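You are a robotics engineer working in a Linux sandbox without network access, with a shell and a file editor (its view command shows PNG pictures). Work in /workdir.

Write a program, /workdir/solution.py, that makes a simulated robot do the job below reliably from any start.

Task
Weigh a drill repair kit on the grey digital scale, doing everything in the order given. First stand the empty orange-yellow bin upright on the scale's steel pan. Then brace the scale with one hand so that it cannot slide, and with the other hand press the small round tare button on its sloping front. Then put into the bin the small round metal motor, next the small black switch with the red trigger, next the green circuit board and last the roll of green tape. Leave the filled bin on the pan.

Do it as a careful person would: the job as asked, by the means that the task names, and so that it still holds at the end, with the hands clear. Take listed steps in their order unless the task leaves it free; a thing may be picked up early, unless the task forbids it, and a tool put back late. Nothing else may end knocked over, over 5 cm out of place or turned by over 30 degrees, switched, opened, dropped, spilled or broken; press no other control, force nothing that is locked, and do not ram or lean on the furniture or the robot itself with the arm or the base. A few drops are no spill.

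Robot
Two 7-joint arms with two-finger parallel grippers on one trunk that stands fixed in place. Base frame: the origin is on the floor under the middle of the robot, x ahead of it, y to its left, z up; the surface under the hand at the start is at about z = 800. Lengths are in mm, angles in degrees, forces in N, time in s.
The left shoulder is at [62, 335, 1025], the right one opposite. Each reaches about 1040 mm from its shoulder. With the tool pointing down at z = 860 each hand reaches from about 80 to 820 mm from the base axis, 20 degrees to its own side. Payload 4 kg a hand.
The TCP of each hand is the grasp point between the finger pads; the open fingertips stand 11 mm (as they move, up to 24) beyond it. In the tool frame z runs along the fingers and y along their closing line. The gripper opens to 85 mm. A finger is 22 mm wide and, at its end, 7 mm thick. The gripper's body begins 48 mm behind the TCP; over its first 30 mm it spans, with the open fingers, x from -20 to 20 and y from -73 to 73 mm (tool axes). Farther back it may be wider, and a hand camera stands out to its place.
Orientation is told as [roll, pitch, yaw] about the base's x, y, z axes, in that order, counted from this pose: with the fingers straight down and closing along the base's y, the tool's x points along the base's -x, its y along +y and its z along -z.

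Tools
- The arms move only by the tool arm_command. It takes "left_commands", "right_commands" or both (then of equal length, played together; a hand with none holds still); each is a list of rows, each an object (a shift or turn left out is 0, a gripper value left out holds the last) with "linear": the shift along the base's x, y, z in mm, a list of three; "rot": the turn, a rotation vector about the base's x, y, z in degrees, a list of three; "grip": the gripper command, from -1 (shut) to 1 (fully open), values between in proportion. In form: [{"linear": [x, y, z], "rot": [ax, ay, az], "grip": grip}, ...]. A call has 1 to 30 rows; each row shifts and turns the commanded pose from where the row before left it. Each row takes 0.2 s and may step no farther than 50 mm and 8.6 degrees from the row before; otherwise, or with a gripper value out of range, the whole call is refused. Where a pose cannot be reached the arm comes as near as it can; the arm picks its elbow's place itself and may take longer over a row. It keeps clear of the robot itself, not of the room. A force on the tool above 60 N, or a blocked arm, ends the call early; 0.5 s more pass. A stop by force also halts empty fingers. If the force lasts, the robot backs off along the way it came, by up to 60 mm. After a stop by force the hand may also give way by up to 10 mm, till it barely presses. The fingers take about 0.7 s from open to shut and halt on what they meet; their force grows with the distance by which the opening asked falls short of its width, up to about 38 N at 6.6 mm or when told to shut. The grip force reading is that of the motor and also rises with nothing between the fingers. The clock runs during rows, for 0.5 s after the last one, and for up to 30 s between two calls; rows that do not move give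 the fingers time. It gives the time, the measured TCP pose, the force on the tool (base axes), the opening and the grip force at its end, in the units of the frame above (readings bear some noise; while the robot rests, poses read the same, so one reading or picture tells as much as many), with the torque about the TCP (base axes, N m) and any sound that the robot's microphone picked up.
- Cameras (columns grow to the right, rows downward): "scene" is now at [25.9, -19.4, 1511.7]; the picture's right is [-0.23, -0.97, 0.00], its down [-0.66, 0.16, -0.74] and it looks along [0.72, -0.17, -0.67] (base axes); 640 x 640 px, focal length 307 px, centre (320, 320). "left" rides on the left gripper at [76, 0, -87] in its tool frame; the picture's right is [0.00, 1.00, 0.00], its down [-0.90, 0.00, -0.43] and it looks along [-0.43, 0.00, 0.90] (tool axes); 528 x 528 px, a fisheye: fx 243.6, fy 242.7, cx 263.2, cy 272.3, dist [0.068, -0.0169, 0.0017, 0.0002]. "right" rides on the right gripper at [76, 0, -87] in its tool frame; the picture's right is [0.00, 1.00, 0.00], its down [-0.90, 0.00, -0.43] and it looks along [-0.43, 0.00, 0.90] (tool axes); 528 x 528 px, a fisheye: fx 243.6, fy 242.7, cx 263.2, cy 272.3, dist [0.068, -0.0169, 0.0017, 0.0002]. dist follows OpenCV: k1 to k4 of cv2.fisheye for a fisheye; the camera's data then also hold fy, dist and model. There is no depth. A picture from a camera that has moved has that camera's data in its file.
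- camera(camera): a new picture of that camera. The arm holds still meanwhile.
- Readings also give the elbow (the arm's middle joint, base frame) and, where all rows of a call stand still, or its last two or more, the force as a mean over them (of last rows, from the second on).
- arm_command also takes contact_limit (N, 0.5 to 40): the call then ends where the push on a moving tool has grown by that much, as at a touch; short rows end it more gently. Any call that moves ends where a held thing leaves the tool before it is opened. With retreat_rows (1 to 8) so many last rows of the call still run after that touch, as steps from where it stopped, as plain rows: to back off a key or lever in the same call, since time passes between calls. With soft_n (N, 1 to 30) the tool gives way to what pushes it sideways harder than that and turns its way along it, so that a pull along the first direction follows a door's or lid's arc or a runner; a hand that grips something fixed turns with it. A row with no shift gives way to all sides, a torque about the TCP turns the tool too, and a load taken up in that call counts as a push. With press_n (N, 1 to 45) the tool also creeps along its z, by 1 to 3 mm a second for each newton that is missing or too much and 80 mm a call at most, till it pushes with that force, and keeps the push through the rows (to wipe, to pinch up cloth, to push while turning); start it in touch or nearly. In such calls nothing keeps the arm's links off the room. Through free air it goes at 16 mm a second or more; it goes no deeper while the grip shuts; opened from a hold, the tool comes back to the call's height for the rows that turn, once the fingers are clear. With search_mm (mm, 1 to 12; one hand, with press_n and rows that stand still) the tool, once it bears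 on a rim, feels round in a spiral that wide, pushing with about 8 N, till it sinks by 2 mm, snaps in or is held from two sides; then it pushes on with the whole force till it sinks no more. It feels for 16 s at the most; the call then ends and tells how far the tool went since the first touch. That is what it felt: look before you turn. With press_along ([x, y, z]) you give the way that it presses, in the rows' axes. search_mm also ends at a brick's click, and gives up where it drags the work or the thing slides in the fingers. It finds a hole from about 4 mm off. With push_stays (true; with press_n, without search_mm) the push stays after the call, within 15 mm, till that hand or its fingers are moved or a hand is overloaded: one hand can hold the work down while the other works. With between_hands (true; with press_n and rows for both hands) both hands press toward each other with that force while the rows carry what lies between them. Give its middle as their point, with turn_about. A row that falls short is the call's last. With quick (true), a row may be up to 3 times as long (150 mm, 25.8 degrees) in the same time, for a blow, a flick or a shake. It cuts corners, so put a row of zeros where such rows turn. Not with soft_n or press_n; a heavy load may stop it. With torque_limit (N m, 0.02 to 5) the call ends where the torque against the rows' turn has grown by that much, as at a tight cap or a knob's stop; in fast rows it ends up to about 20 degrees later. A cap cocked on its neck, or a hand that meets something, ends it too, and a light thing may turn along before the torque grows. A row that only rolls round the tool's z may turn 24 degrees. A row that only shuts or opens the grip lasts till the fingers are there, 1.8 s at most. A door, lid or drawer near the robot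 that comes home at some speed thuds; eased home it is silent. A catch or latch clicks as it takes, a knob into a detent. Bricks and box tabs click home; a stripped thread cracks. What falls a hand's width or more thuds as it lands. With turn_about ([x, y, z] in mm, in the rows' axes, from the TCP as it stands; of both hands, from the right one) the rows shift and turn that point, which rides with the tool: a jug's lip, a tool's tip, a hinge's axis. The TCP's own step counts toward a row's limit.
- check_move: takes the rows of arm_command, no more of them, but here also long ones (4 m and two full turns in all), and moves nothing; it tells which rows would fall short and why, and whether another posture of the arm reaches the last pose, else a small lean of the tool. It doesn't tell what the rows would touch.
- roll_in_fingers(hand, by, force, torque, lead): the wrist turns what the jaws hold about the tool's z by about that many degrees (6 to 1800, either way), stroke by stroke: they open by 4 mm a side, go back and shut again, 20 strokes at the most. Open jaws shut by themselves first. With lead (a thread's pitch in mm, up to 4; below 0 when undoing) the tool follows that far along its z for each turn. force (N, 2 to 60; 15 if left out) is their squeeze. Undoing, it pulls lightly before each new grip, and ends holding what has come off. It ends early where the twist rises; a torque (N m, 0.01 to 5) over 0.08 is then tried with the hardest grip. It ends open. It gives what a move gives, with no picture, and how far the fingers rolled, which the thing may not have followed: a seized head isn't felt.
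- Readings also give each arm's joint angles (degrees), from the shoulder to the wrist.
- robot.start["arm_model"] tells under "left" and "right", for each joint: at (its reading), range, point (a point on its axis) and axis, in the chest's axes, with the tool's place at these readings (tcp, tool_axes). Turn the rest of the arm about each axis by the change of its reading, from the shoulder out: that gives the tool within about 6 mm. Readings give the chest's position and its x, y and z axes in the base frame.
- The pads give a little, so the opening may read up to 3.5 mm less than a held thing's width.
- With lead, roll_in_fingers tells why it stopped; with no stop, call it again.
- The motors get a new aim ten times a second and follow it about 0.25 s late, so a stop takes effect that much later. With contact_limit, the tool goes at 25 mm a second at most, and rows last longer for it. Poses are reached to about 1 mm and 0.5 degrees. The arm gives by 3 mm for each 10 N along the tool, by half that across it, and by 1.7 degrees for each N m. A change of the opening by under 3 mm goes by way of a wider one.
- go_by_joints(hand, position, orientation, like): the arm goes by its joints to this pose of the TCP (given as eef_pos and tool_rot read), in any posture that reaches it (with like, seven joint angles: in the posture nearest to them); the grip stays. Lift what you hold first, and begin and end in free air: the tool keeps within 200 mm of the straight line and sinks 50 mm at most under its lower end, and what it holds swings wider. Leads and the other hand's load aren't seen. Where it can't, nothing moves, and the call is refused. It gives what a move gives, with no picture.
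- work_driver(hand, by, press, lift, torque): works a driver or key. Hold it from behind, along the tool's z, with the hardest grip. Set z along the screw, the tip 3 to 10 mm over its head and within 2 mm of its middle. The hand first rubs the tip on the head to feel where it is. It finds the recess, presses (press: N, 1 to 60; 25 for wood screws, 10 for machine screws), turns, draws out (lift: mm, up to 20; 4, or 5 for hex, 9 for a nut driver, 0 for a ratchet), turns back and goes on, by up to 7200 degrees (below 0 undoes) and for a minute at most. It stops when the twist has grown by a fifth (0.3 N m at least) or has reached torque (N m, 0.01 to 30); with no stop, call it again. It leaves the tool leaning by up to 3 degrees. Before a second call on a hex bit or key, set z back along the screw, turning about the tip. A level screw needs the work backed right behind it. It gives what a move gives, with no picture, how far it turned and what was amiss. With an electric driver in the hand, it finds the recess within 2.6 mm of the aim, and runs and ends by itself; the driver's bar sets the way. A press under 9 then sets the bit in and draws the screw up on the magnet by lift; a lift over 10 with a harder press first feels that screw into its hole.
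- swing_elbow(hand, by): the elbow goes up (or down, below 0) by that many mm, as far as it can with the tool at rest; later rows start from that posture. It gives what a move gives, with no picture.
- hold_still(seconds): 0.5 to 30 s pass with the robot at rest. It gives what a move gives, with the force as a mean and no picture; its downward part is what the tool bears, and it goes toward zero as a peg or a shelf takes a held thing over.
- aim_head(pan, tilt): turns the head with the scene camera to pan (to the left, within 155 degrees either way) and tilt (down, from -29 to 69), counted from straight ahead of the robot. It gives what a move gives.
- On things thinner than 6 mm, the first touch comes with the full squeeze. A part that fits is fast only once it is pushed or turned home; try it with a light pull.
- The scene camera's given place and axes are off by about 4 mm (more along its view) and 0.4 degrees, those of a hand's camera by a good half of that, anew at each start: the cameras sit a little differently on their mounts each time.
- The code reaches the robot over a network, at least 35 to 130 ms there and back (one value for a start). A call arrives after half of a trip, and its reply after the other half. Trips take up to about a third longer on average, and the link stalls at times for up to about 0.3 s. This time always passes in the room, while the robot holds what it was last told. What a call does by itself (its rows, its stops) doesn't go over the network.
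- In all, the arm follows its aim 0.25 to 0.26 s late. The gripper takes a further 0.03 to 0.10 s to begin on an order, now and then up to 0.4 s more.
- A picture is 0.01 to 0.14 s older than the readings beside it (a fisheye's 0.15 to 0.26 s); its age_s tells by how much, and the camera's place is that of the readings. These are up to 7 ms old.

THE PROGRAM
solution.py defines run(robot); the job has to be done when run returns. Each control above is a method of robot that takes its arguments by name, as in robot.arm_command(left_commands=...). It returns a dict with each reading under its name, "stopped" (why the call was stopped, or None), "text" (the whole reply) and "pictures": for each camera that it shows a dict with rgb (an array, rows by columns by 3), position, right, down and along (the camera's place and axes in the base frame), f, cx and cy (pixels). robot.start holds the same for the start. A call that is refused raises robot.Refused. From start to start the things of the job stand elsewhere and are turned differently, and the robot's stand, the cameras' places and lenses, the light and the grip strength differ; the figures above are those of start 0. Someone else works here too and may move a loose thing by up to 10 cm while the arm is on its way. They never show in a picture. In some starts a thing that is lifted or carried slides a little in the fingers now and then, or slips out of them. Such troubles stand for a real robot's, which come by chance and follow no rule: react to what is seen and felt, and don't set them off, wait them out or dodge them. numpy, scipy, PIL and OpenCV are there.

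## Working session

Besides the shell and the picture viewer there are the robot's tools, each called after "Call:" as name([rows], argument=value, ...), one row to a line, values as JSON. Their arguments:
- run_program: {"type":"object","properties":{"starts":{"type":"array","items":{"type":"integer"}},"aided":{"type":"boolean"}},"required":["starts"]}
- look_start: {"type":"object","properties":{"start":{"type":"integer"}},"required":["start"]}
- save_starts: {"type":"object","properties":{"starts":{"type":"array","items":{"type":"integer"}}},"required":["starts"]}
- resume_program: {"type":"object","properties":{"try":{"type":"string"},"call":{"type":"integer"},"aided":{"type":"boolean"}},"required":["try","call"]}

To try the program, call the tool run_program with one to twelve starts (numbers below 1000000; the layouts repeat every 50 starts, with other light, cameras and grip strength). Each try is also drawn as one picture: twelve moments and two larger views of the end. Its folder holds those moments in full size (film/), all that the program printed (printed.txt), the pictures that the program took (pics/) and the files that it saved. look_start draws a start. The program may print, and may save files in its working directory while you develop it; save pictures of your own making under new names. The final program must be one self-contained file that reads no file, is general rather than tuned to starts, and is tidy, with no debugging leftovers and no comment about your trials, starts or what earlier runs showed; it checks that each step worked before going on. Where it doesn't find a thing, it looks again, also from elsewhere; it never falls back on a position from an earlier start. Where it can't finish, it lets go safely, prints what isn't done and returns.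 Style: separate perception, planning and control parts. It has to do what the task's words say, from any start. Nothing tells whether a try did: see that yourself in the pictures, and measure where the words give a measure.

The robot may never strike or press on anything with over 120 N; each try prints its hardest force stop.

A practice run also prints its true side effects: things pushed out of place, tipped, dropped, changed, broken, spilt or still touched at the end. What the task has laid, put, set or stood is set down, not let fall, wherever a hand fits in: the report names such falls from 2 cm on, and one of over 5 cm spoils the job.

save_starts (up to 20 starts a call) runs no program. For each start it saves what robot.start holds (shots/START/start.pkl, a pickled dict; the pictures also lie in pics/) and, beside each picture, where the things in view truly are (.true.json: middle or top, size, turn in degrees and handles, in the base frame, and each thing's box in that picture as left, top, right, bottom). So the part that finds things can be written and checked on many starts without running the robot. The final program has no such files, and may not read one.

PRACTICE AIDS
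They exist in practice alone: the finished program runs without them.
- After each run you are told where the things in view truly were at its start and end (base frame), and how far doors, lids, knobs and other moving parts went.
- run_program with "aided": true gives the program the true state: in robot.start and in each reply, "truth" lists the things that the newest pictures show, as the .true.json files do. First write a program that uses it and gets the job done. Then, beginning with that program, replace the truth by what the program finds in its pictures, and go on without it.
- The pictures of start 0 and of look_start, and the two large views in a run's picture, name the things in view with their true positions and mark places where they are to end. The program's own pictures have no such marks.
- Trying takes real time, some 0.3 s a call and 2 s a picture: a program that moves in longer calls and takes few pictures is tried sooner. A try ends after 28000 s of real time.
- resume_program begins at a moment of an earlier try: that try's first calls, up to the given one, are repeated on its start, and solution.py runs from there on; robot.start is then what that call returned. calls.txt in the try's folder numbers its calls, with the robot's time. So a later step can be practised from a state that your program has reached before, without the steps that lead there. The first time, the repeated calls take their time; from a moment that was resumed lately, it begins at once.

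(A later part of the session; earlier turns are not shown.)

```bash
cd /workdir/dev && cat p3_control.py p4_job.py
```

```text
# =====================================================================================
# Control: moves, guarded moves, grips and pushes
# =====================================================================================

FINGERS_DOWN = np.diag([-1.0, 1.0, -1.0])
ROWS_PER_CALL = 30


class Stuck(Exception):
    """The job cannot go on."""


class Arms:
    """Both arms, with their newest readings."""

    def __init__(self, robot):
        self.robot, self.reading = robot, robot.start

    def read(self, hand, name):
        return np.array(self.reading[f"{hand}_{name}"], float)

    def axes(self, hand):
        return Rotation.from_euler("xyz", self.read(hand, "tool_rot"), degrees=True).as_matrix() @ FINGERS_DOWN

    def pose(self, hand):
        x, y, z = self.axes(hand).T
        return ToolPose(self.read(hand, "eef_pos"), np.degrees(np.arctan2(y[0], -y[1])), np.degrees(np.arctan2(x[2], -z[2])))

    def opening(self, hand):
        return float(self.read(hand, "opening"))

    def is_at(self, hand, pose, within=6.0):
        askew = Rotation.from_matrix(tool_axes(pose.heading, pose.tilt) @ self.axes(hand).T).magnitude()
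        return np.linalg.norm(self.read(hand, "eef_pos") - pose.at) < within and np.degrees(askew) < within / 2

    def command(self, hand, rows, **options):
        """Plays the rows; tells whether they ran to their end."""
        for first in range(0, len(rows), ROWS_PER_CALL):
            self.reading = self.robot.arm_command(**{f"{hand}_commands": rows[first:first + ROWS_PER_CALL]}, **options)
            if self.reading["stopped"]:
                return False
        return True

    def rows(self, hand, poses, step):
        """Rows through the poses, of `step` mm at most, that ease in and out."""
        places = np.array([self.read(hand, "eef_pos")] + [pose.at for pose in poses])
        turns = Rotation.from_matrix([self.axes(hand)] + [tool_axes(pose.heading, pose.tilt) for pose in poses])
        effort = np.maximum(np.linalg.norm(np.diff(places, axis=0), axis=1) / step,
                            np.degrees((turns[1:] * turns[:-1].inv()).magnitude()) / min(8.0, step / 4.5))
        effort = np.concatenate([[0.0], np.cumsum(effort + 1e-6)])
        full = int(np.ceil(effort[-1]))
        shares = np.cumsum([0.0, 0.5] + [1.0] * (full - 1) + [0.5]) / full
        marks = np.minimum(shares * effort[-1], effort[-1])
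        shifts = np.diff(np.column_stack([np.interp(marks, effort, places[:, i]) for i in range(3)]), axis=0)
        turns = Slerp(effort, turns)(marks)
        return [{"linear": shift.tolist(), "rot": turn.tolist()}
                for shift, turn in zip(shifts, (turns[1:] * turns[:-1].inv()).as_rotvec(degrees=True))]

    def follow(self, hand, poses, step=40.0):
        """Goes through the poses in free air; tells whether the hand got there."""
        return self.command(hand, self.rows(hand, poses, step)) and self.is_at(hand, poses[-1])

    def feel_toward(self, hand, place, force):
        """Goes straight toward a place, slowly; tells whether it met something on the way."""
        way = place - self.read(hand, "eef_pos")
        count = int(np.ceil(np.linalg.norm(way) / 3.5))
        return not self.command(hand, [{"linear": (way / count).tolist()}] * count, contact_limit=force)

    def shift(self, hand, way, step=20.0):
        count = int(np.ceil(np.linalg.norm(way) / step))
        return self.command(hand, [{"linear": (way / count).tolist()}] * count)

    def push(self, hand, direction, force, seconds, keep=False):
        """Pushes along a direction, from a touch, and gives the force felt; with `keep` the push stays on."""
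        self.command(hand, [{}] * int(seconds / 0.2), press_n=force, press_along=direction.tolist(), push_stays=keep)
        return self.force_along(hand, direction)

    def force_along(self, hand, direction):
        return -float(self.read(hand, "ft_force") @ direction)

    def set_opening(self, hand, opening):
        self.command(hand, [{"grip": float(np.clip(2 * opening / FULL_OPENING - 1, -1, 1))}])

    def wait(self, seconds):
        self.reading = self.robot.hold_still(seconds=seconds)

    def aim_head(self, pan, tilt):
        self.reading = self.robot.aim_head(pan=float(pan), tilt=float(tilt))

    def go_by_joints(self, hand, pose):
        """Goes to a pose in free air and ends with the elbow up; tells whether the arm could."""
        turn = Rotation.from_matrix(tool_axes(pose.heading, pose.tilt) @ FINGERS_DOWN).as_euler("xyz", degrees=True)
        try:
            self.reading = self.robot.go_by_joints(hand=hand, position=pose.at.tolist(), orientation=turn.tolist(),
                                                   like=posture(hand, pose)[0].tolist())
        except self.robot.Refused:
            return False
        return self.is_at(hand, pose)

    def elbow_sag(self, hand):
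        return posture(hand, self.pose(hand))[1][2] - self.read(hand, "elbow")[2]

    def raise_elbow(self, hand):
        """Brings back an elbow that has drifted sideways."""
        if self.elbow_sag(hand) > 45:
            self.reading = self.robot.swing_elbow(hand=hand, by=float(self.elbow_sag(hand)))


# =====================================================================================
# The job
# =====================================================================================

ATTEMPTS = 7
HEAD_VIEWS = ((3.0, 45.0), (25.0, 45.0), (-25.0, 45.0))
LOOKOUTS = (("left", (480.0, 300.0)), ("right", (480.0, -280.0)), ("left", (480.0, 20.0)))


class Job:
    def __init__(self, robot):
        self.robot, self.arms = robot, Arms(robot)
        self.scale, self.things = None, {}
        self.packed = []
        self.carried = None

    # ---- looking

    def picture(self, camera):
        hands = np.vstack([placed(hand_balls(self.arms.opening(hand)), self.arms.pose(hand)) for hand in HANDS])
        return Picture(self.robot.camera(camera=camera), camera, hands)

    def update(self, picture, name, radius):
        """Looks for a thing near its last place; gives how far it is from there, or None if it is not seen."""
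        before = self.things[name]
        seen = find_thing(picture, name, self.scale, self.things, before, radius)
        if seen is None:
            return None
        self.things[name] = seen
        return distance_between(before, seen)

    def views(self):
        """Pictures of the bench from one place after another."""
        self.park()
        for pan, tilt in HEAD_VIEWS:
            self.arms.aim_head(pan, tilt)
            yield self.picture("scene")
        for hand, place in LOOKOUTS:
            self.travel(hand, ToolPose(np.array([*place, 1060.0]), 0.0, 20.0), FULL_OPENING)
            yield self.picture(hand)

    def search(self, names):
        """Finds the things anew, wherever they are."""
        missing = list(names)
        for name in missing:
            self.things.pop(name, None)
        for picture in self.views():
            self.scale = self.scale or find_scale(picture, None)
            for name in list(missing) if self.scale else []:
                seen = find_thing(picture, name, self.scale, self.things, None, None)
                if seen:
                    self.things[name] = seen
                    missing.remove(name)
            if not missing:
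                return
        raise Stuck(f"cannot find the {' and the '.join(missing) if self.scale else 'scale'}")

    def check_scale(self, camera):
        """Looks at the scale again; gives how far it is from where it was thought to be."""
        seen = find_scale(self.picture(camera), self.scale)
        if seen is None:
            return None
        moved, self.scale = distance_between(self.scale, seen), seen
        return moved

    # ---- moving

    def low_obstacles(self, but=()):
        return np.vstack([self.scale.prisms()] + [thing.prisms() for name, thing in self.things.items() if name not in but])

    def obstacles(self, but=()):
        return np.vstack([self.low_obstacles(but), back_of_bench(self.scale, self.things.values())])

    def go(self, hand, goal, load=None):
        """Takes a hand, and what it holds, to a pose by a path that is clear."""
        balls = hand_balls(self.arms.opening(hand))
        balls = balls if load is None else np.vstack([balls, load])
        path = plan_path(hand, self.arms.pose(hand), goal, balls, self.low_obstacles([self.carried]),
                         back_of_bench(self.scale, self.things.values()))
        step = 40.0 if load is None else 28.0
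        if not self.arms.follow(hand, path, step):
            if self.arms.reading["stopped"]:
                raise Stuck(f"the {hand} arm has met something on its way")
            self.arms.raise_elbow(hand)
            return self.arms.follow(hand, [goal], step)
        self.arms.raise_elbow(hand)
        return True

    def travel(self, hand, goal, opening):
        """Takes an empty hand to a pose, with the other one out of its way."""
        self.park([other(hand)])
        if abs(self.arms.opening(hand) - opening) > 1.5:
            self.arms.set_opening(hand, opening)
        return self.go(hand, goal)

    def park(self, hands=HANDS):
        for hand in hands:
            if not self.arms.is_at(hand, home(hand), within=15.0):
                self.go(hand, home(hand))
                if np.abs(self.arms.read(hand, "joint angles") - posture(hand, home(hand))[0]).max() > 35:
                    self.arms.go_by_joints(hand, home(hand))

    def rise(self, hand, height):
        """Lifts a hand straight up to a height."""
        climb = height - self.arms.pose(hand).at[2]
        if climb > 1:
            self.arms.shift(hand, climb * UP)

    # ---- picking up and setting down

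    def still_holds(self, hold):
        return abs(self.arms.opening(hold.hand) - hold.grip.width) < min(6.0, 0.6 * hold.grip.width)

    def pick(self, name, hold):
        """Takes a thing in the planned hold; tells whether the hand has it. If not, its place is known anew."""
        hand = hold.hand
        self.travel(hand, raised(holding(hold, self.things[name]), HOVER), hold.opening)
        for height, allowed in ((HOVER, 20.0), (30.0, 8.0), (0.0, 4.0)):
            moved = self.update(self.picture(hand), name, 130.0)
            pose = holding(hold, self.things[name]) if moved is not None and moved < allowed else None
            if pose is None or (height == 30.0 and self.reach_down(hand, pose)):
                self.rise(hand, self.arms.pose(hand).at[2] + HOVER - height)
                if moved is None:
                    self.search([name])
                return False
            if height == HOVER:
                self.arms.follow(hand, [raised(pose, 50.0), raised(pose, 30.0)] if name != "motor" else [raised(pose, 60.0)])
        self.arms.set_opening(hand, 0.0)
        if not self.still_holds(hold):
            self.let_go(hand, hold.opening)
            return False
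        self.carried = name
        return True

    def reach_down(self, hand, pose):
        self.arms.follow(hand, [raised(pose, self.arms.pose(hand).at[2] - pose.at[2])])
        return self.arms.feel_toward(hand, pose.at, 5.0) and self.arms.pose(hand).at[2] - pose.at[2] > 3

    def let_go(self, hand, opening):
        self.arms.set_opening(hand, opening)
        self.carried = None
        self.rise(hand, self.arms.pose(hand).at[2] + HOVER)

    def carry_and_set(self, name, hold, goal):
        """Takes the held thing to its goal and sets it down there; tells whether it did."""
        hand, load = hold.hand, load_balls(hold, goal.shape)
        self.arms.shift(hand, 25.0 * UP, 10.0)
        self.picture(hand)
        if self.still_holds(hold):
            self.go(hand, raised(holding(hold, goal), HOVER), load)
            self.picture(hand)
            self.picture("scene")
        if self.still_holds(hold):
            pose = holding(hold, goal)
            self.arms.feel_toward(hand, pose.at - 10 * UP, 3.0)
            log("set down", name, "off by", self.arms.pose(hand).at - pose.at)
        held = self.still_holds(hold)
        self.let_go(hand, hold.grip.width + (RELEASE_PLAY if name != "bin" else 24.0))
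        if not held:
            self.picture(hand)
            self.search([name])
            return False
        self.things[name] = goal
        return self.update(self.picture(hand), name, 60.0) is not None

    # ---- the steps

    def survey(self):
        waiting = [hand for hand in HANDS if not self.arms.go_by_joints(hand, home(hand))]
        if not all(self.arms.go_by_joints(hand, home(hand)) for hand in waiting):
            raise Stuck("the arms cannot get out of the head camera's view")
        self.search(["bin", *PARTS])
        for hand in HANDS:
            self.picture(hand)

    def stand_bin_on_pan(self):
        hand, pose = plan_scale_view(self.scale)
        self.travel(hand, pose, FULL_OPENING)
        self.check_scale(hand)
        for _ in range(ATTEMPTS):
            plan = plan_bin(possible_holds(self.things["bin"], self.obstacles(["bin"])), self.scale)
            if plan is None:
                raise Stuck("the bin is out of reach")
            if self.pick("bin", plan[0]) and self.carry_and_set("bin", *plan):
                return
        raise Stuck("the bin could not be stood on the pan")

    def tare(self):
        self.park()
        self.check_scale("scene")
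        plan = plan_tare(self.scale, np.vstack([self.scale.prisms([PAN]), self.things["bin"].prisms()]))
        if plan is None:
            raise Stuck("the tare button is out of reach")
        bracer, brace, press = plan
        presser, axis = other(bracer), turned(BUTTON_AXIS, self.scale.yaw)
        self.arms.set_opening(bracer, 0.0)
        self.arms.set_opening(presser, 0.0)
        self.go(presser, press._replace(at=press.at - 60 * axis))
        self.picture(presser)
        self.go(bracer, raised(brace, 40.0))
        self.picture(bracer)
        self.arms.feel_toward(bracer, brace.at - 15 * UP, 4.0)
        log("brace", self.arms.pose(bracer).at - brace.at, self.arms.push(bracer, -UP, 15.0, 2.0, keep=True))
        self.arms.follow(presser, [press._replace(at=press.at - 25 * axis)], 20.0)
        self.picture(presser)
        self.picture("scene")
        self.arms.feel_toward(presser, press.at + 10 * axis, 3.0)
        log("press", self.arms.pose(presser).at - press.at, self.arms.push(presser, axis, 8.0, 1.4))
        self.picture("scene")
        self.arms.shift(presser, -50 * axis)
        self.picture("scene")
        self.arms.wait(1.5)
        self.picture("scene")
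        self.rise(bracer, self.arms.pose(bracer).at[2] + 50)
        self.park()
        self.picture("scene")

    def plan_parts(self):
        """The hold and the place in the bin for the next part, chosen so that the later ones fit in too."""
        bin_, waiting = self.things["bin"], [name for name in PARTS if name not in self.packed]
        fixed = np.vstack([bin_.prisms(bin_walls(42, 60)), self.scale.prisms(MAST)]
                          + [self.things[name].prisms() for name in self.packed])
        spots = [Spots(self.things[name].shape, possible_holds(self.things[name], self.obstacles(waiting[:i + 1])), bin_, fixed)
                 for i, name in enumerate(waiting)]
        if not len(spots[0].cost):
            raise Stuck(f"no way to put in the {waiting[0]}")
        return plan_packing([s for s in spots if len(s.cost)], bin_)[0][0]

    def put_into_bin(self, name):
        for _ in range(ATTEMPTS):
            hold, goal = self.plan_parts()
            if self.pick(name, hold) and self.carry_and_set(name, hold, goal):
                self.packed.append(name)
                return
        raise Stuck(f"the {name} could not be put into the bin")


def run(robot):
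    job = Job(robot)
    try:
        job.survey()
        job.stand_bin_on_pan()
        job.tare()
        for name in PARTS:
            job.put_into_bin(name)
        job.park()
        job.picture("scene")
    except Stuck as reason:
        print(f"Not done: {reason}")
```

```bash
cd /workdir/dev && for f in p1_truth.py spy.py mk_aided.sh data.py mont.py ev.py ev_fit.py ev_survey.py tplan.py lay.py base.py; do echo "#### $f"; cat $f; done; ls ../runs ../shots | head -100
```

```text
#### p1_truth.py
NAMES={'motor':'drill motor','switch':'trigger switch','board':'controller board','tape':'insulating tape','bin':'parts bin'}
class Picture:
    def __init__(self, reply, camera, hands):
        self.truth={t['name']:t for t in reply['truth']}
def find_scale(picture, guess):
    p=picture.truth.get('counting scale pan')
    return p and Thing(SCALE,[*p['top'][:2],800],p['yaw']+90)
def find_thing(picture,name,scale,things,near,radius):
    t=picture.truth.get(NAMES[name])
    if t is None: return None
    if t['tilt']>10: print('TILTED',t)
    return Thing(BIN if name=='bin' else PARTS[name][0],[*t['centre'][:2],t['foot_top_z'][0]],t['yaw'])
def distance_between(a,b):
    turn=0.0 if a.shape.bulk[0].form=='drum' else abs(wrap(a.yaw-b.yaw))
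    return np.linalg.norm(a.at-b.at)+np.radians(turn)*a.shape.bulk[0].half_x
def plan_scale_view(scale):
    options=[(hand,ToolPose(scale.to_base([-back,y,260.0]),scale.yaw+turn,35.0)) for hand in HANDS for back in (200.0,260.0,320.0) for y in (0.0,) for turn in (-30,0,30)]
    return min(options,key=lambda o:strain(*o)+abs(o[1].heading-scale.yaw)/30+np.linalg.norm(o[1].at-scale.at)/200)
#### spy.py

import pickle as _pickle, sys as _sys, time as _time, traceback as _tb
_LOG=open('log.txt','w'); _print=print
def log(*a): _print(*a,file=_LOG,flush=True)
def print(*a): log('>>>',*a); _print(*a)
class _Spy:
    SHORT={'drill motor':'motor','trigger switch':'switch','controller board':'board','insulating tape':'tape','parts bin':'bin','counting scale pan':'pan','counting scale tare button':'button'}
    def __init__(s, r):
        s.r=r; s.start=r.start; s.Refused=r.Refused; s.n=0; s.meta=[]; s.last=r.start; s.seen={}
    def __getattr__(s, name):
        def call(**kw):
            s.n+=1
            f=_sys._getframe(1); tag=[]
            while f and f.f_code.co_name!='run':
                if f.f_code.co_name not in ('command','call','<listcomp>','<genexpr>','picture'): tag.append(f.f_code.co_name)
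                f=f.f_back
            tag='/'.join(tag[::-1])
            try: out=getattr(s.r,name)(**kw)
            except s.r.Refused as e: print(s.n,tag,'REFUSED',e); raise
            if name=='camera':
                ch=''
                for t in out.get('truth') or []:
                    k=s.SHORT.get(t['name'])
                    if k:
                        v=(tuple(t.get('centre') or t.get('top')),t.get('yaw'),t.get('tilt'),t.get('now') if k=='button' else None)
                        if s.seen.get(k)!=v: ch+=f' {k}:{[int(x) for x in v[0]]} y{v[1]} t{v[2]}'+(f' now{v[3]}' if k=='button' else '')
                        s.seen[k]=v
                log(s.n,tag,'PIC',kw['camera'],ch)
                s.meta.append(dict(n=s.n,tag=tag,camera=kw['camera'],truth=out.get('truth'),reading={k:v for k,v in s.last.items() if k not in('pictures','text','truth','arm_model')}))
            else:
                s.last=out
                h=kw.get('hand') or ('left' if 'left_commands' in kw else 'right')
                q=[int(round(x)) for x in out[h+'_joint angles']]
                st=(out['stopped'] or '').split('\n')[0][:90]
                extra=[l for l in out['text'].split('\n') if 'sound' in l or 'heard' in l or 'short' in l]
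                log(s.n,tag,h[0].upper(),'t',out['clock'],out[h+'_eef_pos'],[int(round(x)) for x in out[h+'_tool_rot']],'F',out[h+'_ft_force'],'op',out[h+'_opening'],'q',q,st,*[e[:160] for e in extra])
            return out
        return call
_run=run
def run(robot):
    spy=_Spy(robot); t0=_time.process_time()
    try: _run(spy)
    except Exception: print(_tb.format_exc())
    print('CPU',_time.process_time()-t0)
    _pickle.dump(spy.meta,open('meta.pkl','wb'))
#### mk_aided.sh
cd /workdir/dev; (cat p0_head.py; echo; echo; cat p1_truth.py; echo; echo; cat p2_plan.py; echo; echo; cat p3_control.py p4_job.py spy.py) > ../solution.py
#### data.py
import pickle,glob,json,numpy as np,cv2,os
def items(d):
    M=pickle.load(open(d+'/meta.pkl','rb')); F=sorted(f[:-4] for f in glob.glob(d+'/pics/*.png') if not os.path.basename(f).startswith('000'))
    assert len(M)==len(F),(d,len(M),len(F))
    for m,f in zip(M,F): assert f.endswith(m['camera']); m['file']=f; m['dir']=d
    return M
def load(path):
    d=json.load(open(path+'.json')); d['rgb']=cv2.imread(path+'.png')[...,::-1].copy(); return d
#### mont.py
import sys,cv2,numpy as np,glob,pickle
sys.path.insert(0,'/workdir/dev')
import data
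def mont(ims,cols,size,labels=None):
    ims=[cv2.resize(i,(size,size),interpolation=cv2.INTER_AREA if i.shape[0]>size else cv2.INTER_CUBIC) for i in ims]
    if labels:
        for i,l in zip(ims,labels): cv2.putText(i,l,(3,13),0,0.42,(0,0,0),3); cv2.putText(i,l,(3,13),0,0.42,(0,255,255),1)
    while len(ims)%cols: ims.append(np.zeros_like(ims[0]))
    return np.vstack([np.hstack(ims[i:i+cols]) for i in range(0,len(ims),cols)])
if __name__=='__main__':
    d=sys.argv[1]; cols=int(sys.argv[2]); size=int(sys.argv[3]); M={m['n']:m for m in data.items(d)}
    ms=[M[int(n)] for n in sys.argv[4:]]
    cv2.imwrite('/workdir/dev/m0.png',mont([cv2.imread(m['file']+'.png') for m in ms],cols,size,[f"{m['n']} {m['tag'][-24:]}" for m in ms]))
#### ev.py
import sys,re,pickle,glob,numpy as np
SH={'drill motor':'motor','trigger switch':'switch','controller board':'board','insulating tape':'tape','parts bin':'bin','counting scale pan':'pan'}
from scipy.spatial.transform import Rotation as Rot
for d in sys.argv[1:]:
    M=pickle.load(open(d+'/meta.pkl','rb')); last={}; rel={}; out=[]
    for m in M:
        r=m['reading']
        for t in m['truth'] or []:
            k=SH.get(t['name'])
            if not k: continue
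            p=np.array(t.get('centre') or t.get('top'))
            held=[h for h in('left','right') if r[h+'_grip_force']>8 and r[h+'_opening']>1 and np.linalg.norm(p-r[h+'_eef_pos'])<(130 if k=='bin' else 45) and (r[h+'_opening']<10)==(k=='bin')]
            if held and k!='pan':
                h=held[0]; R=Rot.from_euler('xyz',r[h+'_tool_rot'],degrees=True).as_matrix(); q=(p-r[h+'_eef_pos'])@R
                if k in rel and (np.linalg.norm(q-rel[k])>3.5 or t['tilt']>4): out.append(f"{m['n']}:{k} slid {np.round(q-rel[k])} t{t['tilt']}")
                rel.setdefault(k,q); last.pop(k,None)
            else:
                rel.pop(k,None)
                if k in last and (np.linalg.norm(p-last[k][0])>4): out.append(f"{m['n']}:{m['tag'][-22:]} {k} moved {np.round(p-last[k][0])} t{t.get('tilt')}")
                last[k]=(p,)
    print(d,*out,sep='\n   ')
#### ev_fit.py
import sys,glob,time; sys.path.insert(0,'/workdir/dev')
import data
from mont import mont
for f in ['p0_head.py','p1_see.py','p2_plan.py','p3_control.py']: exec(open('/workdir/dev/'+f).read())
N={'motor':'drill motor','switch':'trigger switch','board':'controller board','tape':'insulating tape','bin':'parts bin','scale':'counting scale pan'}
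SH={'motor':MOTOR,'switch':SWITCH,'board':BOARD,'tape':TAPE,'bin':BIN,'scale':SCALE}
class R: pass
def pic(m):
    r=R(); r.start=m['reading']; a=Arms(r)
    return Picture(data.load(m['file']),np.vstack([placed(hand_balls(a.opening(h)),a.pose(h)) for h in HANDS]))
def true(m,name):
    t=[t for t in m['truth'] if t['name']==N[name]]
    if not t: return None
    t=t[0]
    if name=='scale': return Thing(SCALE,[*t['top'][:2],800],t['yaw']+90)
    if t['tilt']>6: return None
    return Thing(SH[name],[*t['centre'][:2],t['foot_top_z'][0]],t['yaw'])
def overlay(p,th,half=None,px=200):
    half=half or 1.5*max(max(b.half_x,b.half_y) for b in th.shape.looks)+15; g=2*half/px
    rgb,seen=p.from_above(th.at+th.shape.face*UP,half,g); lab,_=draw(p,th,half,g)
    im=rgb[...,::-1].astype(np.uint8).copy(); im[seen==0]=im[seen==0]//2+np.array([60,0,60],np.uint8)
    e=(lab!=np.roll(lab,1,0))|(lab!=np.roll(lab,1,1)); e[::2,::2]=0; e[1::2,1::2]=0; im[e]=(255,0,255); return im[::-1,::-1].copy()
def err(a,b):
    per=a.shape.period or 0
    return a.at[:2]-b.at[:2], (0 if not per else (a.yaw-b.yaw+per/2)%per-per/2)
if __name__=='__main__':
    rng=np.random.default_rng(0); ims=[]; labs=[]
    for d in sys.argv[1:]:
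        M=data.items(d)
        P=[m for m in M if m['tag']=='put_into_bin/pick']
        cases=[(M[0],n) for n in SH]+[([m for m in M if m['tag']=='stand_bin_on_pan/check_scale'][0],'scale'),([m for m in M if m['tag']=='stand_bin_on_pan/pick'][0],'bin')]
        for n in PARTS: cases+=[(m,n) for m in P if true(m,n) and np.linalg.norm(true(m,n).at[:2]-m['reading'][m['camera']+'_eef_pos'][:2])<25][:1]
        for m,n in cases:
            p=pic(m); t=true(m,n)
            if t is None: continue
            t0=time.time(); g=Thing(t.shape,t.at+[*rng.uniform(-12,12,2),0],t.yaw+rng.uniform(-10,10))
            f=fit(p,g,20,p.bench_colour(t.at,200),20 if n=='scale' else None); e,a=err(f,t)
            print(d[-8:],m['camera'],n,np.round(e,1),round(a,1),round(f.score,2),f.terms,round(time.time()-t0,2))
            ims.append(overlay(p,f)); labs.append(f'{n} {f.score:.2f}')
    cv2.imwrite('/workdir/dev/m0.png',mont(ims,6,250,labs))
#### ev_survey.py
import sys; args=sys.argv[1:]
exec(open('/workdir/dev/ev_fit.py').read().split("if __name__")[0])
for d in args:
    M=data.items(d); m=M[0]; p=pic(m); t0=time.time(); sc=find_scale(p); t=true(m,'scale')
    if sc is None: print(d,'NO SCALE'); continue
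    e,a=err(sc,t); o=f'{d[-7:]} scale {np.hypot(*e):.0f}/{a:.0f} s{sc.score:.2f} |'; th=[]
    for n in ['bin','tape','board','switch','motor']:
        f=find(p,[SH[n]],np.array([550,50,800.]),720,sc,th); t=true(m,n)
        if f is None: o+=f' {n} NONE |'; continue
        e,a=err(f,t); 
        g=find(p,[SH[n]],np.array([550,50,800.]),720,sc,th+[Thing(BIN if n=='bin' else TAPE,f.at,f.yaw)])
        th.append(f)
        o+=f" {n[:2]} {np.hypot(*e):.0f}/{0 if n=='motor' else a:.0f} s{f.score:.2f} ({g.score if g else 0:.2f}){' BAD' if np.hypot(*e)>25 else ''}|"
    print(o,f'{time.time()-t0:.0f}s',[None if w is None else int(w) for w in [display_width(pic(x),sc) for x in M if x['camera']=='scene' and (x is m or x['tag'].startswith('tare'))]],flush=True)
#### tplan.py
import json,sys,time
exec(open('p0_head.py').read()); exec(open('p2_plan.py').read())
NAMES={'drill motor':MOTOR,'trigger switch':SWITCH,'controller board':BOARD,'insulating tape':TAPE,'parts bin':BIN}
def truth(s):
    T={}
    for c in ['scene','left','right']:
        for t in json.load(open(f'/workdir/shots/{s}/pics/000_{c}.true.json'))['things']: T.setdefault(t['name'],t)
    th={sh.name:Thing(sh,[*T[n]['centre'][:2],800],T[n]['yaw']) for n,sh in NAMES.items()}
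    p=T['counting scale pan']; return Thing(SCALE,[*p['top'][:2],800],p['yaw']+90),th
if __name__=='__main__':
  for s in [int(a) for a in sys.argv[1:]] or range(50):
    scale,th=truth(s); t0=time.time()
    def obst(but): return np.vstack([scale.prisms(),back_of_bench(scale,th.values())]+[t.prisms() for n,t in th.items() if n not in but])
    r=plan_bin(possible_holds(th['bin'],obst(['bin'])),scale)
    if r is None: print(s,'NO BIN'); continue
    hold,b=r; t1=time.time()
    o=f"{s:2d} bin {hold.hand[0]} t{hold.tilt} g{hold.grip.x:.0f},{hold.grip.y:.0f} c{hold.cost:.1f}+{strain_with_hover(hold.hand,holding(hold,b)):.1f} at{np.round(scale.to_own(b.at)[:2])} {wrap(b.yaw-scale.yaw):.0f}"
    th['bin']=b
    r=plan_tare(scale,np.vstack([scale.prisms([PAN]),b.prisms()])); t2=time.time()
    o+=' NO TARE' if r is None else f" | brace {r[0][0]} {wrap(r[1].heading-scale.yaw):.0f},{r[1].tilt} press {wrap(r[2].heading-scale.yaw):.0f},{r[2].tilt}"
    order=list(PARTS); walls=np.vstack([b.prisms(bin_walls(42,60)),scale.prisms(MAST)])
    H=[possible_holds(th[n],obst(order[:i+1])) for i,n in enumerate(order)]; t3=time.time()
    sp=[Spots(th[n].shape,h,b,walls) for n,h in zip(order,H)]; t4=time.time()
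    if min(len(x.cost) for x in sp)==0: print(o,'NO SPOT',[len(x.cost) for x in sp]); continue
    ch,c=plan_packing(sp,b); o+=f' | c{c:.0f}'
    for i,(h,t) in enumerate(ch):
        balls=placed(np.vstack([hand_balls(h.grip.width+RELEASE_PLAY),load_balls(h,t.shape)]),holding(h,t))
        g=least_gap(balls,np.vstack([walls]+[x.prisms() for _,x in ch[:i]]))
        o+=f" {h.hand[0]}{h.tilt}:c{h.cost:.0f}:g{g:.0f}"
    print(o,f'| {t1-t0:.1f} {t2-t1:.1f} {t3-t2:.1f} {t4-t3:.1f} {time.time()-t4:.1f}',flush=True)
#### lay.py
import json,pickle,glob,numpy as np,cv2,os
for s in sorted(int(x) for x in os.listdir('shots')):
    d=pickle.load(open(f'shots/{s}/start.pkl','rb'))
    T={}
    for c in ['scene','left','right']:
        for t in json.load(open(f'shots/{s}/pics/000_{c}.true.json'))['things']: T.setdefault(t['name'],t)
    o=f'{s:2d} '
    for n in ['parts bin','counting scale pan','counting scale tare button','drill motor','trigger switch','controller board','insulating tape']:
        t=T.get(n)
        if t is None: o+=' none |';continue
        p=t.get('centre',t.get('top'))
        o+=f"{p[0]:4.0f},{p[1]:4.0f},{p[2]:3.0f} {t.get('yaw',0):4.0f}|"
    print(o)
    print('      ',[T[n].get('size') for n in T if 'size' in T[n]] if s<4 else '', d['left_eef_pos'],d['right_eef_pos'],d['head pan, tilt'],d['chest position'],d['pictures']['scene']['f'], set(T)-{'parts bin','counting scale pan','counting scale tare button','drill motor','trigger switch','controller board','insulating tape','counting scale','motor pinion','switch trigger'})
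#### base.py
import numpy as np, cv2, time, pickle
from scipy.spatial.transform import Rotation as Rot
R0 = np.diag([-1.0, 1.0, -1.0])
def toolR(heading, tilt):
    h, t = np.radians([heading, tilt])
    f = np.array([np.cos(h), np.sin(h), 0.0]); up = np.array([0, 0, 1.0])
    x = f*np.cos(t) + up*np.sin(t); z = f*np.sin(t) - up*np.cos(t)
    return np.column_stack([x, np.cross(z, x), z])
def rpy(R): return [float(v) for v in Rot.from_matrix(R @ R0.T).as_euler('xyz', degrees=True)]
class B:
    def __init__(s, robot): s.r = robot; s.st = robot.start
    def pose(s, h): return np.array(s.st[h+'_eef_pos']), Rot.from_euler('xyz', s.st[h+'_tool_rot'], degrees=True).as_matrix() @ R0
    def log(s, h, tag=''):
        st = s.st
        print(tag, h, 't', st['clock'], st[h+'_eef_pos'], st[h+'_tool_rot'], 'F', st[h+'_ft_force'], 'T', st[h+'_torque'], 'op', st[h+'_opening'], st[h+'_grip_force'], 'q', st[h+'_joint angles'], 'stop', st['stopped'], list(st.get('pictures') or []))
    def rows(s, h, p, R=None, step=40, grip=None):
        p0, Ra = s.pose(h); d = np.array(p, float) - p0
        rv = np.zeros(3) if R is None else Rot.from_matrix(R @ Ra.T).as_rotvec(degrees=True)
        n = int(max(1, np.ceil(np.linalg.norm(d)/step), np.ceil(np.linalg.norm(rv)/8)))
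        row = {'linear': (d/n).tolist(), 'rot': (rv/n).tolist()}
        if grip is not None: row['grip'] = grip
        return [row]*n
    def move(s, h, p, R=None, step=40, grip=None, **kw):
        rows = s.rows(h, p, R, step, grip)
        for i in range(0, len(rows), 30):
            s.st = s.r.arm_command(**{h+'_commands': rows[i:i+30]}, **kw)
        s.log(h, 'move')
    def grip(s, h, g):
        s.st = s.r.arm_command(**{h+'_commands': [{'grip': g}]}); s.log(h, 'grip')
    def joints(s, h, p, R, like=None):
        kw = {} if like is None else {'like': like}
        s.st = s.r.go_by_joints(hand=h, position=[float(v) for v in p], orientation=rpy(R), **kw); s.log(h, 'joints')
    def look(s, c):
        r = s.r.camera(camera=c); return r
    def campose(s, target, dist, heading, tilt):
        R = toolR(heading, tilt)
        d = R @ np.array([-0.26, 0, 0.966])
        return np.array(target) - dist*d - R @ np.array([76, 0, -87.]), R
../runs:
004_start0
005_start0
006_start0
007_start0
007_start1
007_start2
007_start3
008_start10
008_start11
008_start12
008_start13
008_start14
008_start15
008_start16
008_start4
008_start5
008_start6
008_start7
008_start9

../shots:
0
1
10
11
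12
13
14
15
16
17
18
19
2
20
21
22
23
24
25
26
27
28
29
3
30
31
32
33
34
35
36
37
38
39
4
40
41
42
43
44
45
46
47
48
49
5
6
7
8
9
```

```bash
cd /workdir && cat runs/008_start4/log.txt | cut -c1-190 | head -130
```

```text
1 survey/go_by_joints L t 7.0 [330.3, 369.9, 1199.5] [0, 15, 165] F [0.0, -0.4, -0.1] op 85.2 q [-17, -14, 1, 92, -8, 90, 32] 
2 survey/go_by_joints R t 16.0 [330.3, -369.8, 1200.1] [0, 15, -165] F [-0.2, 0.1, -0.1] op 85.2 q [-15, -14, 2, 92, -7, 90, 31] 
3 survey/search/views/aim_head R t 17.1 [330.4, -369.8, 1199.9] [0, 15, -165] F [-0.4, 0.1, 0.2] op 85.2 q [-15, -14, 2, 92, -7, 90, 31] 
4 survey/search/views PIC scene  bin:[728, -327, 825] y164.0 t0 pan:[900, 125, 905] y-90.0 tNone button:[736, 65, 864] yNone tNone now-0.0 motor:[536, 247, 828] y-106.0 t0 switch:[601, 331, 
5 survey PIC left 
6 survey PIC right 
7 stand_bin_on_pan/travel/go/follow L t 21.5 [698.6, 125.9, 1061.0] [0, 35, 180] F [-0.3, 0.0, 0.2] op 85.2 q [21, 29, -5, 76, 23, 45, -37] 
8 stand_bin_on_pan/check_scale PIC left 
9 stand_bin_on_pan/pick/travel/park/go/follow L t 26.7 [332.3, 368.6, 1198.0] [0, 15, 165] F [-0.7, 0.2, 0.6] op 85.2 q [-17, -14, 0, 92, -8, 89, 31] 
10 stand_bin_on_pan/pick/travel/set_opening R t 28.0 [330.3, -369.9, 1200.0] [0, 15, -165] F [0.0, -0.1, -0.1] op 27.3 q [-15, -14, 2, 92, -7, 90, 31] 
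11 stand_bin_on_pan/pick/travel/go/follow R t 32.2 [636.6, -292.8, 922.0] [0, 48, 74] F [0.4, -0.7, -0.1] op 27.3 q [32, 68, 36, 38, 10, 102, -115] 
12 stand_bin_on_pan/pick PIC right 
13 stand_bin_on_pan/pick/follow R t 33.5 [634.4, -293.2, 875.3] [0, 48, 74] F [-0.3, 0.5, 1.0] op 27.3 q [32, 70, 35, 41, 9, 98, -118] 
14 stand_bin_on_pan/pick PIC right 
15 stand_bin_on_pan/pick/reach_down/follow R t 34.5 [634.9, -292.9, 876.1] [0, 48, 74] F [0.1, -0.4, -0.5] op 27.3 q [32, 70, 35, 41, 9, 98, -118] 
16 stand_bin_on_pan/pick/reach_down/feel_toward R t 36.9 [634.7, -292.7, 846.3] [0, 48, 74] F [-0.4, -0.7, 0.2] op 27.3 q [32, 72, 34, 42, 8, 96, -119] 
17 stand_bin_on_pan/pick PIC right 
18 stand_bin_on_pan/pick/set_opening R t 38.1 [634.5, -292.9, 846.3] [0, 48, 74] F [-0.6, 0.4, 0.2] op 2.6 q [32, 72, 34, 42, 8, 95, -119] 
19 stand_bin_on_pan/carry_and_set/shift R t 39.3 [633.4, -292.6, 870.6] [0, 48, 74] F [0.0, 0.1, -0.7] op 2.9 q [32, 70, 35, 42, 9, 97, -118] 
20 stand_bin_on_pan/carry_and_set PIC right  bin:[726, -327, 848] y164.0 t1
21 stand_bin_on_pan/carry_and_set/go/follow R t 45.7 [870.5, 27.0, 1028.7] [0, 48, -180] F [-0.2, -0.4, -1.6] op 2.9 q [32, 60, 4, 30, 26, 50, -41] 
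22 stand_bin_on_pan/carry_and_set PIC right  bin:[877, 125, 1006] y-90.0 t1
23 stand_bin_on_pan/carry_and_set PIC scene 
24 stand_bin_on_pan/carry_and_set/feel_toward R t 51.2 [867.3, 26.7, 951.7] [0, 48, -180] F [-1.4, -0.2, 1.1] op 2.9 q [34, 62, 7, 41, 28, 39, -48] stopped in row 24 (right hand): the force 
set down bin off by [-1.36892627  0.2         0.09907156]
25 stand_bin_on_pan/carry_and_set/let_go/set_opening R t 53.4 [867.3, 25.6, 950.4] [0, 48, -180] F [0.3, -0.4, -0.2] op 26.5 q [34, 61, 8, 41, 28, 38, -48] 
26 stand_bin_on_pan/carry_and_set/let_go/rise/shift R t 54.7 [866.9, 26.4, 1026.4] [0, 48, -180] F [0.5, 0.2, 0.4] op 26.5 q [32, 59, 5, 31, 25, 49, -41] 
27 stand_bin_on_pan/carry_and_set PIC right  bin:[874, 125, 930] y-90.0 t0
28 tare/park/go/follow R t 59.4 [331.9, -370.1, 1199.9] [0, 16, -165] F [0.1, -0.4, 0.3] op 26.5 q [-24, -15, -4, 92, -10, 89, 34] 
29 tare/check_scale PIC scene 
30 tare/set_opening L t 63.0 [332.3, 368.4, 1198.2] [0, 15, 165] F [-0.1, 0.0, 0.7] op 0.0 q [-17, -14, 0, 92, -8, 89, 31] 
31 tare/set_opening R t 64.0 [332.5, -369.7, 1199.6] [0, 15, -165] F [0.5, -0.3, 0.4] op 0.2 q [-24, -14, -4, 92, -10, 90, 34] 
32 tare/go/follow R t 68.2 [689.5, 63.7, 939.0] [0, 35, -180] F [-0.4, 0.1, 0.1] op 0.2 q [40, 47, -2, 65, 34, 46, -60] 
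33 tare PIC right 
34 tare/go/follow L t 72.4 [716.2, 234.8, 923.3] [0, 0, -160] F [0.3, 0.7, -0.6] op 0.0 q [8, 56, 0, 38, 0, 86, -28] 
35 tare PIC left 
36 tare/feel_toward L t 75.9 [717.9, 234.8, 881.5] [0, 0, -160] F [-0.4, -0.2, 1.0] op 0.0 q [8, 58, 0, 43, 0, 80, -28] stopped in row 14 (left hand): the force on the tool changed by as muc
37 tare/push L t 78.5 [718.1, 234.8, 881.2] [0, 0, -160] F [-9.4, 2.0, 14.7] op 0.0 q [8, 58, 0, 43, 0, 79, -28] 
brace [ 0.18646155  0.27699484 -1.23233119] 14.7
38 tare/follow R t 79.6 [709.9, 65.1, 908.9] [0, 35, -180] F [0.5, 0.1, 0.8] op 0.2 q [39, 51, -2, 62, 34, 44, -60] 
39 tare PIC right 
40 tare PIC scene 
41 tare/feel_toward R t 82.4 [723.2, 65.1, 884.9] [0, 35, -180] F [-1.8, 0.4, 2.2] op 0.2 q [38, 54, -1, 60, 34, 42, -60] stopped in row 10 (right hand): the force on the tool changed by as 
42 tare/push R t 84.2 [723.8, 65.2, 884.2] [0, 35, -180] F [-7.8, -1.6, 5.4] op 0.2 q [38, 54, -1, 60, 34, 42, -59] 
press [ 1.07936225  0.1        -2.69902392] 8.64600040808983
43 tare PIC scene  button:[738, 65, 863] yNone tNone now2.0
44 tare/shift R t 86.2 [701.1, 64.2, 923.2] [0, 35, -180] F [-0.4, -0.1, -0.6] op 0.2 q [40, 49, -1, 63, 33, 44, -60] 
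45 tare PIC scene  button:[736, 65, 864] yNone tNone now-0.0
46 tare/wait R t 88.3 [701.1, 64.3, 923.2] [0, 35, -180] F [0.0, 0.5, -1.4] op 0.2 q [40, 49, -1, 63, 33, 44, -60] 
47 tare PIC scene 
48 tare/rise/shift L t 89.6 [717.7, 233.7, 920.2] [0, 0, -160] F [0.5, 0.3, -0.6] op 0.0 q [8, 57, 0, 38, 0, 85, -28] 
49 tare/park/go/follow L t 93.7 [329.9, 369.2, 1200.1] [0, 15, 165] F [0.3, 0.5, 0.0] op 0.0 q [-16, -14, 1, 92, -8, 90, 32] 
50 tare/park/go/follow R t 98.2 [330.2, -371.5, 1201.3] [0, 16, -165] F [0.4, -0.4, 0.1] op 0.2 q [-27, -15, -5, 92, -10, 90, 35] 
51 tare PIC scene 
52 put_into_bin/pick/travel/set_opening L t 104.6 [329.8, 369.3, 1200.1] [0, 15, 165] F [-0.3, -0.3, 0.5] op 61.9 q [-16, -14, 1, 92, -8, 90, 32] 
53 put_into_bin/pick/travel/go/follow L t 108.3 [531.5, 239.4, 927.8] [0, 41, -121] F [-1.1, -0.3, -0.4] op 61.9 q [50, 33, 21, 102, 38, 54, -116] 
54 put_into_bin/pick PIC left 
55 put_into_bin/pick/follow L t 109.3 [532.7, 240.4, 910.6] [0, 41, -121] F [-0.6, 0.4, -0.3] op 61.9 q [50, 35, 21, 103, 38, 52, -117] 
56 put_into_bin/pick PIC left 
57 put_into_bin/pick/reach_down/follow L t 110.4 [531.7, 238.9, 910.8] [0, 41, -121] F [-0.1, 0.4, -0.6] op 61.9 q [50, 35, 21, 103, 38, 52, -117] 
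58 put_into_bin/pick/reach_down/feel_toward L t 114.3 [531.2, 239.6, 853.0] [0, 41, -121] F [0.9, -1.4, -0.7] op 61.9 q [50, 41, 22, 106, 40, 44, -123] 
59 put_into_bin/pick PIC left 
60 put_into_bin/pick/set_opening L t 116.1 [531.7, 239.1, 853.2] [0, 41, -121] F [0.5, 0.4, 0.5] op 37.4 q [50, 42, 22, 106, 40, 44, -123] 
61 put_into_bin/carry_and_set/shift L t 117.3 [532.6, 239.8, 877.5] [0, 41, -121] F [-0.5, 0.4, -2.7] op 37.4 q [50, 38, 22, 105, 39, 47, -121] 
62 put_into_bin/carry_and_set PIC left  motor:[538, 248, 853] y-106.0 t0
63 put_into_bin/carry_and_set/go/follow L t 122.1 [903.2, 171.2, 1037.1] [0, 41, 180] F [0.2, 0.7, -1.7] op 37.4 q [11, 56, -12, 34, 25, 52, -22] 
64 put_into_bin/carry_and_set PIC left  motor:[913, 171, 1012] y-165.0 t1
65 put_into_bin/carry_and_set PIC scene 
66 put_into_bin/carry_and_set/feel_toward L t 127.7 [905.8, 173.1, 961.4] [0, 41, 180] F [0.1, 0.0, -1.4] op 37.4 q [10, 58, -12, 44, 28, 41, -28] stopped in row 24 (left hand): the force on
set down motor off by [0.66613408 0.24814815 0.91308736]
67 put_into_bin/carry_and_set/let_go/set_opening L t 129.4 [905.9, 174.1, 959.4] [0, 41, 180] F [-1.0, -0.6, -0.6] op 47.6 q [10, 58, -12, 44, 28, 41, -28] 
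68 put_into_bin/carry_and_set/let_go/rise/shift L t 130.8 [905.5, 174.0, 1034.5] [0, 41, 180] F [-0.4, 1.0, -0.1] op 47.6 q [10, 56, -14, 33, 26, 52, -22] 
69 put_into_bin/carry_and_set PIC left  motor:[915, 173, 936] y-165.0 t0
70 put_into_bin/pick/travel/set_opening L t 133.8 [905.6, 174.4, 1034.4] [0, 41, 180] F [0.5, -0.5, -1.0] op 65.6 q [10, 56, -14, 33, 26, 52, -22] 
71 put_into_bin/pick/travel/go/follow L t 136.7 [590.8, 334.3, 903.3] [0, 34, 163] F [0.2, 0.2, -0.1] op 65.6 q [-33, 29, -34, 116, 23, 7, 2] 
72 put_into_bin/pick PIC left 
73 put_into_bin/pick/follow L t 138.0 [589.9, 335.4, 858.9] [0, 34, 163] F [0.0, 0.1, -0.4] op 65.6 q [-29, 34, -27, 119, 24, 0, 2] 
74 put_into_bin/pick PIC left 
75 put_into_bin/pick/reach_down/follow L t 139.0 [590.3, 336.0, 859.8] [0, 34, 163] F [0.2, 0.5, -0.3] op 65.6 q [-28, 33, -26, 119, 24, 0, 2] 
76 put_into_bin/pick/reach_down/feel_toward L t 141.4 [590.3, 334.6, 829.3] [0, 34, 163] F [-0.4, -0.3, 0.0] op 65.6 q [-24, 37, -21, 120, 24, -6, 3] 
77 put_into_bin/pick PIC left 
78 put_into_bin/pick/set_opening L t 143.1 [591.0, 334.9, 830.0] [0, 34, 163] F [-1.1, 0.0, 0.0] op 42.0 q [-23, 37, -20, 120, 24, -7, 3] 
79 put_into_bin/carry_and_set/shift L t 144.3 [590.4, 335.3, 854.7] [0, 34, 163] F [-0.1, -0.8, -0.3] op 42.0 q [-27, 34, -25, 120, 24, -2, 2] 
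80 put_into_bin/carry_and_set PIC left  switch:[601, 332, 834] y-17.0 t0
81 put_into_bin/carry_and_set/go/follow L t 148.8 [882.9, 113.6, 1010.8] [0, 34, -180] F [-0.2, 0.8, 0.4] op 42.0 q [16, 63, -13, 18, 24, 67, -22] 
82 put_into_bin/carry_and_set PIC left  switch:[894, 113, 989] y0.0 t1
83 put_into_bin/carry_and_set PIC scene  switch:[894, 113, 988] y0.0 t1
84 put_into_bin/carry_and_set/feel_toward L t 154.4 [883.8, 114.1, 937.8] [0, 34, -180] F [-0.1, -0.2, 0.8] op 42.0 q [16, 63, -11, 33, 24, 54, -27] stopped in row 24 (left hand): the force 
set down switch off by [0.5900464  0.33076923 1.01239918]
85 put_into_bin/carry_and_set/let_go/set_opening L t 155.3 [883.6, 115.0, 938.2] [0, 34, -180] F [0.6, 0.7, -0.4] op 52.0 q [15, 62, -11, 33, 24, 54, -27] 
86 put_into_bin/carry_and_set/let_go/rise/shift L t 157.4 [883.5, 114.0, 1014.2] [0, 34, -180] F [0.0, 0.2, -0.9] op 52.0 q [17, 63, -12, 17, 22, 68, -22] 
87 put_into_bin/carry_and_set PIC left  switch:[895, 114, 917] y0.0 t0
88 put_into_bin/pick/travel/set_opening L t 160.4 [883.6, 114.3, 1012.3] [0, 34, -180] F [0.0, 0.6, 0.0] op 64.8 q [17, 63, -12, 17, 22, 68, -22] 
89 put_into_bin/pick/travel/go/follow L t 164.2 [494.9, -267.0, 907.1] [0, 34, 144] F [-0.1, -0.1, -0.2] op 64.8 q [55, 46, -8, 73, 35, 33, -47] 
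90 put_into_bin/pick PIC left 
91 put_into_bin/pick/follow L t 165.5 [497.6, -266.4, 860.7] [0, 34, 144] F [0.4, 0.1, 0.3] op 64.8 q [56, 50, -5, 75, 36, 28, -51] 
92 put_into_bin/pick PIC left 
93 put_into_bin/pick/reach_down/follow L t 166.5 [495.5, -264.1, 861.5] [0, 34, 144] F [0.3, 0.3, -0.1] op 64.8 q [57, 49, -4, 76, 36, 27, -52] 
94 put_into_bin/pick/reach_down/feel_toward L t 168.9 [494.9, -265.0, 829.6] [0, 34, 144] F [0.1, -0.4, 0.8] op 64.8 q [58, 52, -2, 77, 37, 23, -54] 
95 put_into_bin/pick PIC left 
96 put_into_bin/pick/set_opening L t 170.1 [495.2, -264.7, 829.6] [0, 34, 144] F [0.4, 0.5, 0.4] op 40.2 q [58, 52, -2, 77, 37, 24, -53] 
97 put_into_bin/carry_and_set/shift L t 171.3 [495.3, -264.7, 854.9] [0, 34, 144] F [-0.6, 0.6, -0.2] op 40.2 q [57, 50, -4, 76, 36, 27, -51] 
98 put_into_bin/carry_and_set PIC left  board:[491, -261, 834] y144.0 t0
99 put_into_bin/carry_and_set/go/follow L t 177.1 [855.9, 180.6, 1013.7] [0, 34, 180] F [-0.3, -1.1, -0.4] op 40.2 q [9, 52, -13, 42, 22, 54, -22] 
100 put_into_bin/carry_and_set PIC left  board:[851, 180, 990] y180.0 t4
101 put_into_bin/carry_and_set PIC scene 
102 put_into_bin/carry_and_set/feel_toward L t 182.2 [856.3, 180.0, 943.8] [0, 34, 180] F [-0.3, -0.3, 0.7] op 40.2 q [9, 54, -11, 51, 23, 44, -25] stopped in row 22 (left hand): the force o
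set down board off by [0.14842658 0.28       4.8968145 ]
103 put_into_bin/carry_and_set/let_go/set_opening L t 183.2 [856.3, 180.1, 943.6] [0, 34, 180] F [-0.6, -0.5, -0.1] op 49.5 q [9, 54, -11, 51, 23, 44, -25] 
104 put_into_bin/carry_and_set/let_go/rise/shift L t 184.6 [855.0, 180.2, 1018.0] [0, 34, 180] F [-0.2, 0.1, -1.0] op 49.5 q [9, 52, -13, 42, 21, 55, -21] 
105 put_into_bin/carry_and_set PIC left  board:[851, 180, 917] y180.0 t0
106 put_into_bin/pick/travel/set_opening L t 186.7 [855.0, 180.7, 1018.5] [0, 34, 180] F [0.8, -0.3, 0.4] op 85.1 q [9, 51, -13, 42, 21, 55, -21] 
107 put_into_bin/pick/travel/go/follow L t 190.1 [490.5, 114.8, 906.2] [0, 34, 82] F [-0.1, -0.9, 0.3] op 85.1 q [-33, 53, -67, 100, 19, 46, 66] 
108 put_into_bin/pick/travel/go/raise_elbow L t 192.9 [489.8, 114.7, 905.4] [0, 34, 82] F [-0.6, -0.5, -0.1] op 85.1 q [-7, 34, -18, 100, -32, 51, 111] 
109 put_into_bin/pick PIC left 
110 put_into_bin/pick/follow L t 194.2 [490.1, 117.4, 859.0] [0, 34, 82] F [0.8, 0.3, -1.0] op 85.1 q [-8, 40, -19, 102, -32, 45, 114] 
111 put_into_bin/pick PIC left 
112 put_into_bin/pick/reach_down/follow L t 195.2 [489.5, 115.7, 859.1] [0, 34, 82] F [0.1, 0.0, -0.3] op 85.1 q [-7, 39, -19, 102, -32, 45, 114] 
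113 put_into_bin/pick/reach_down/feel_toward L t 197.6 [489.6, 116.4, 829.4] [0, 34, 82] F [0.1, 0.5, -0.2] op 85.1 q [-7, 43, -19, 104, -33, 41, 118] 
114 put_into_bin/pick PIC left 
115 put_into_bin/pick/set_opening L t 199.3 [489.7, 116.5, 829.7] [0, 34, 82] F [0.5, -0.2, -0.1] op 62.0 q [-7, 43, -19, 104, -33, 41, 118] 
116 put_into_bin/carry_and_set/shift L t 200.4 [489.9, 116.5, 854.4] [0, 34, 82] F [0.1, 0.4, -0.6] op 62.0 q [-7, 40, -18, 103, -32, 44, 115] 
117 put_into_bin/carry_and_set PIC left  tape:[488, 106, 834] y22.0 t0
118 put_into_bin/carry_and_set/go/follow L t 204.9 [835.7, 84.4, 1012.8] [0, 34, 180] F [-0.2, 0.0, -0.7] op 62.0 q [33, 55, 37, 40, -22, 58, -12] 
119 put_into_bin/carry_and_set PIC left  tape:[847, 84, 992] y120.0 t0
120 put_into_bin/carry_and_set PIC scene 
121 put_into_bin/carry_and_set/feel_toward L t 210.4 [835.1, 84.3, 939.9] [0, 34, 180] F [-0.7, 0.4, 1.2] op 62.0 q [35, 57, 37, 49, -25, 47, -10] stopped in row 24 (left hand): the force on
set down tape off by [-0.30993099  0.02727273  2.54264208]
122 put_into_bin/carry_and_set/let_go/set_opening L t 211.4 [835.2, 84.3, 939.8] [0, 34, 180] F [0.6, -0.2, 0.5] op 72.9 q [35, 57, 37, 49, -25, 47, -10] 
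123 put_into_bin/carry_and_set/let_go/rise/shift L t 212.7 [835.2, 86.7, 1015.6] [0, 34, 180] F [1.1, 0.6, -0.7] op 72.9 q [33, 55, 37, 40, -23, 58, -12] 
```

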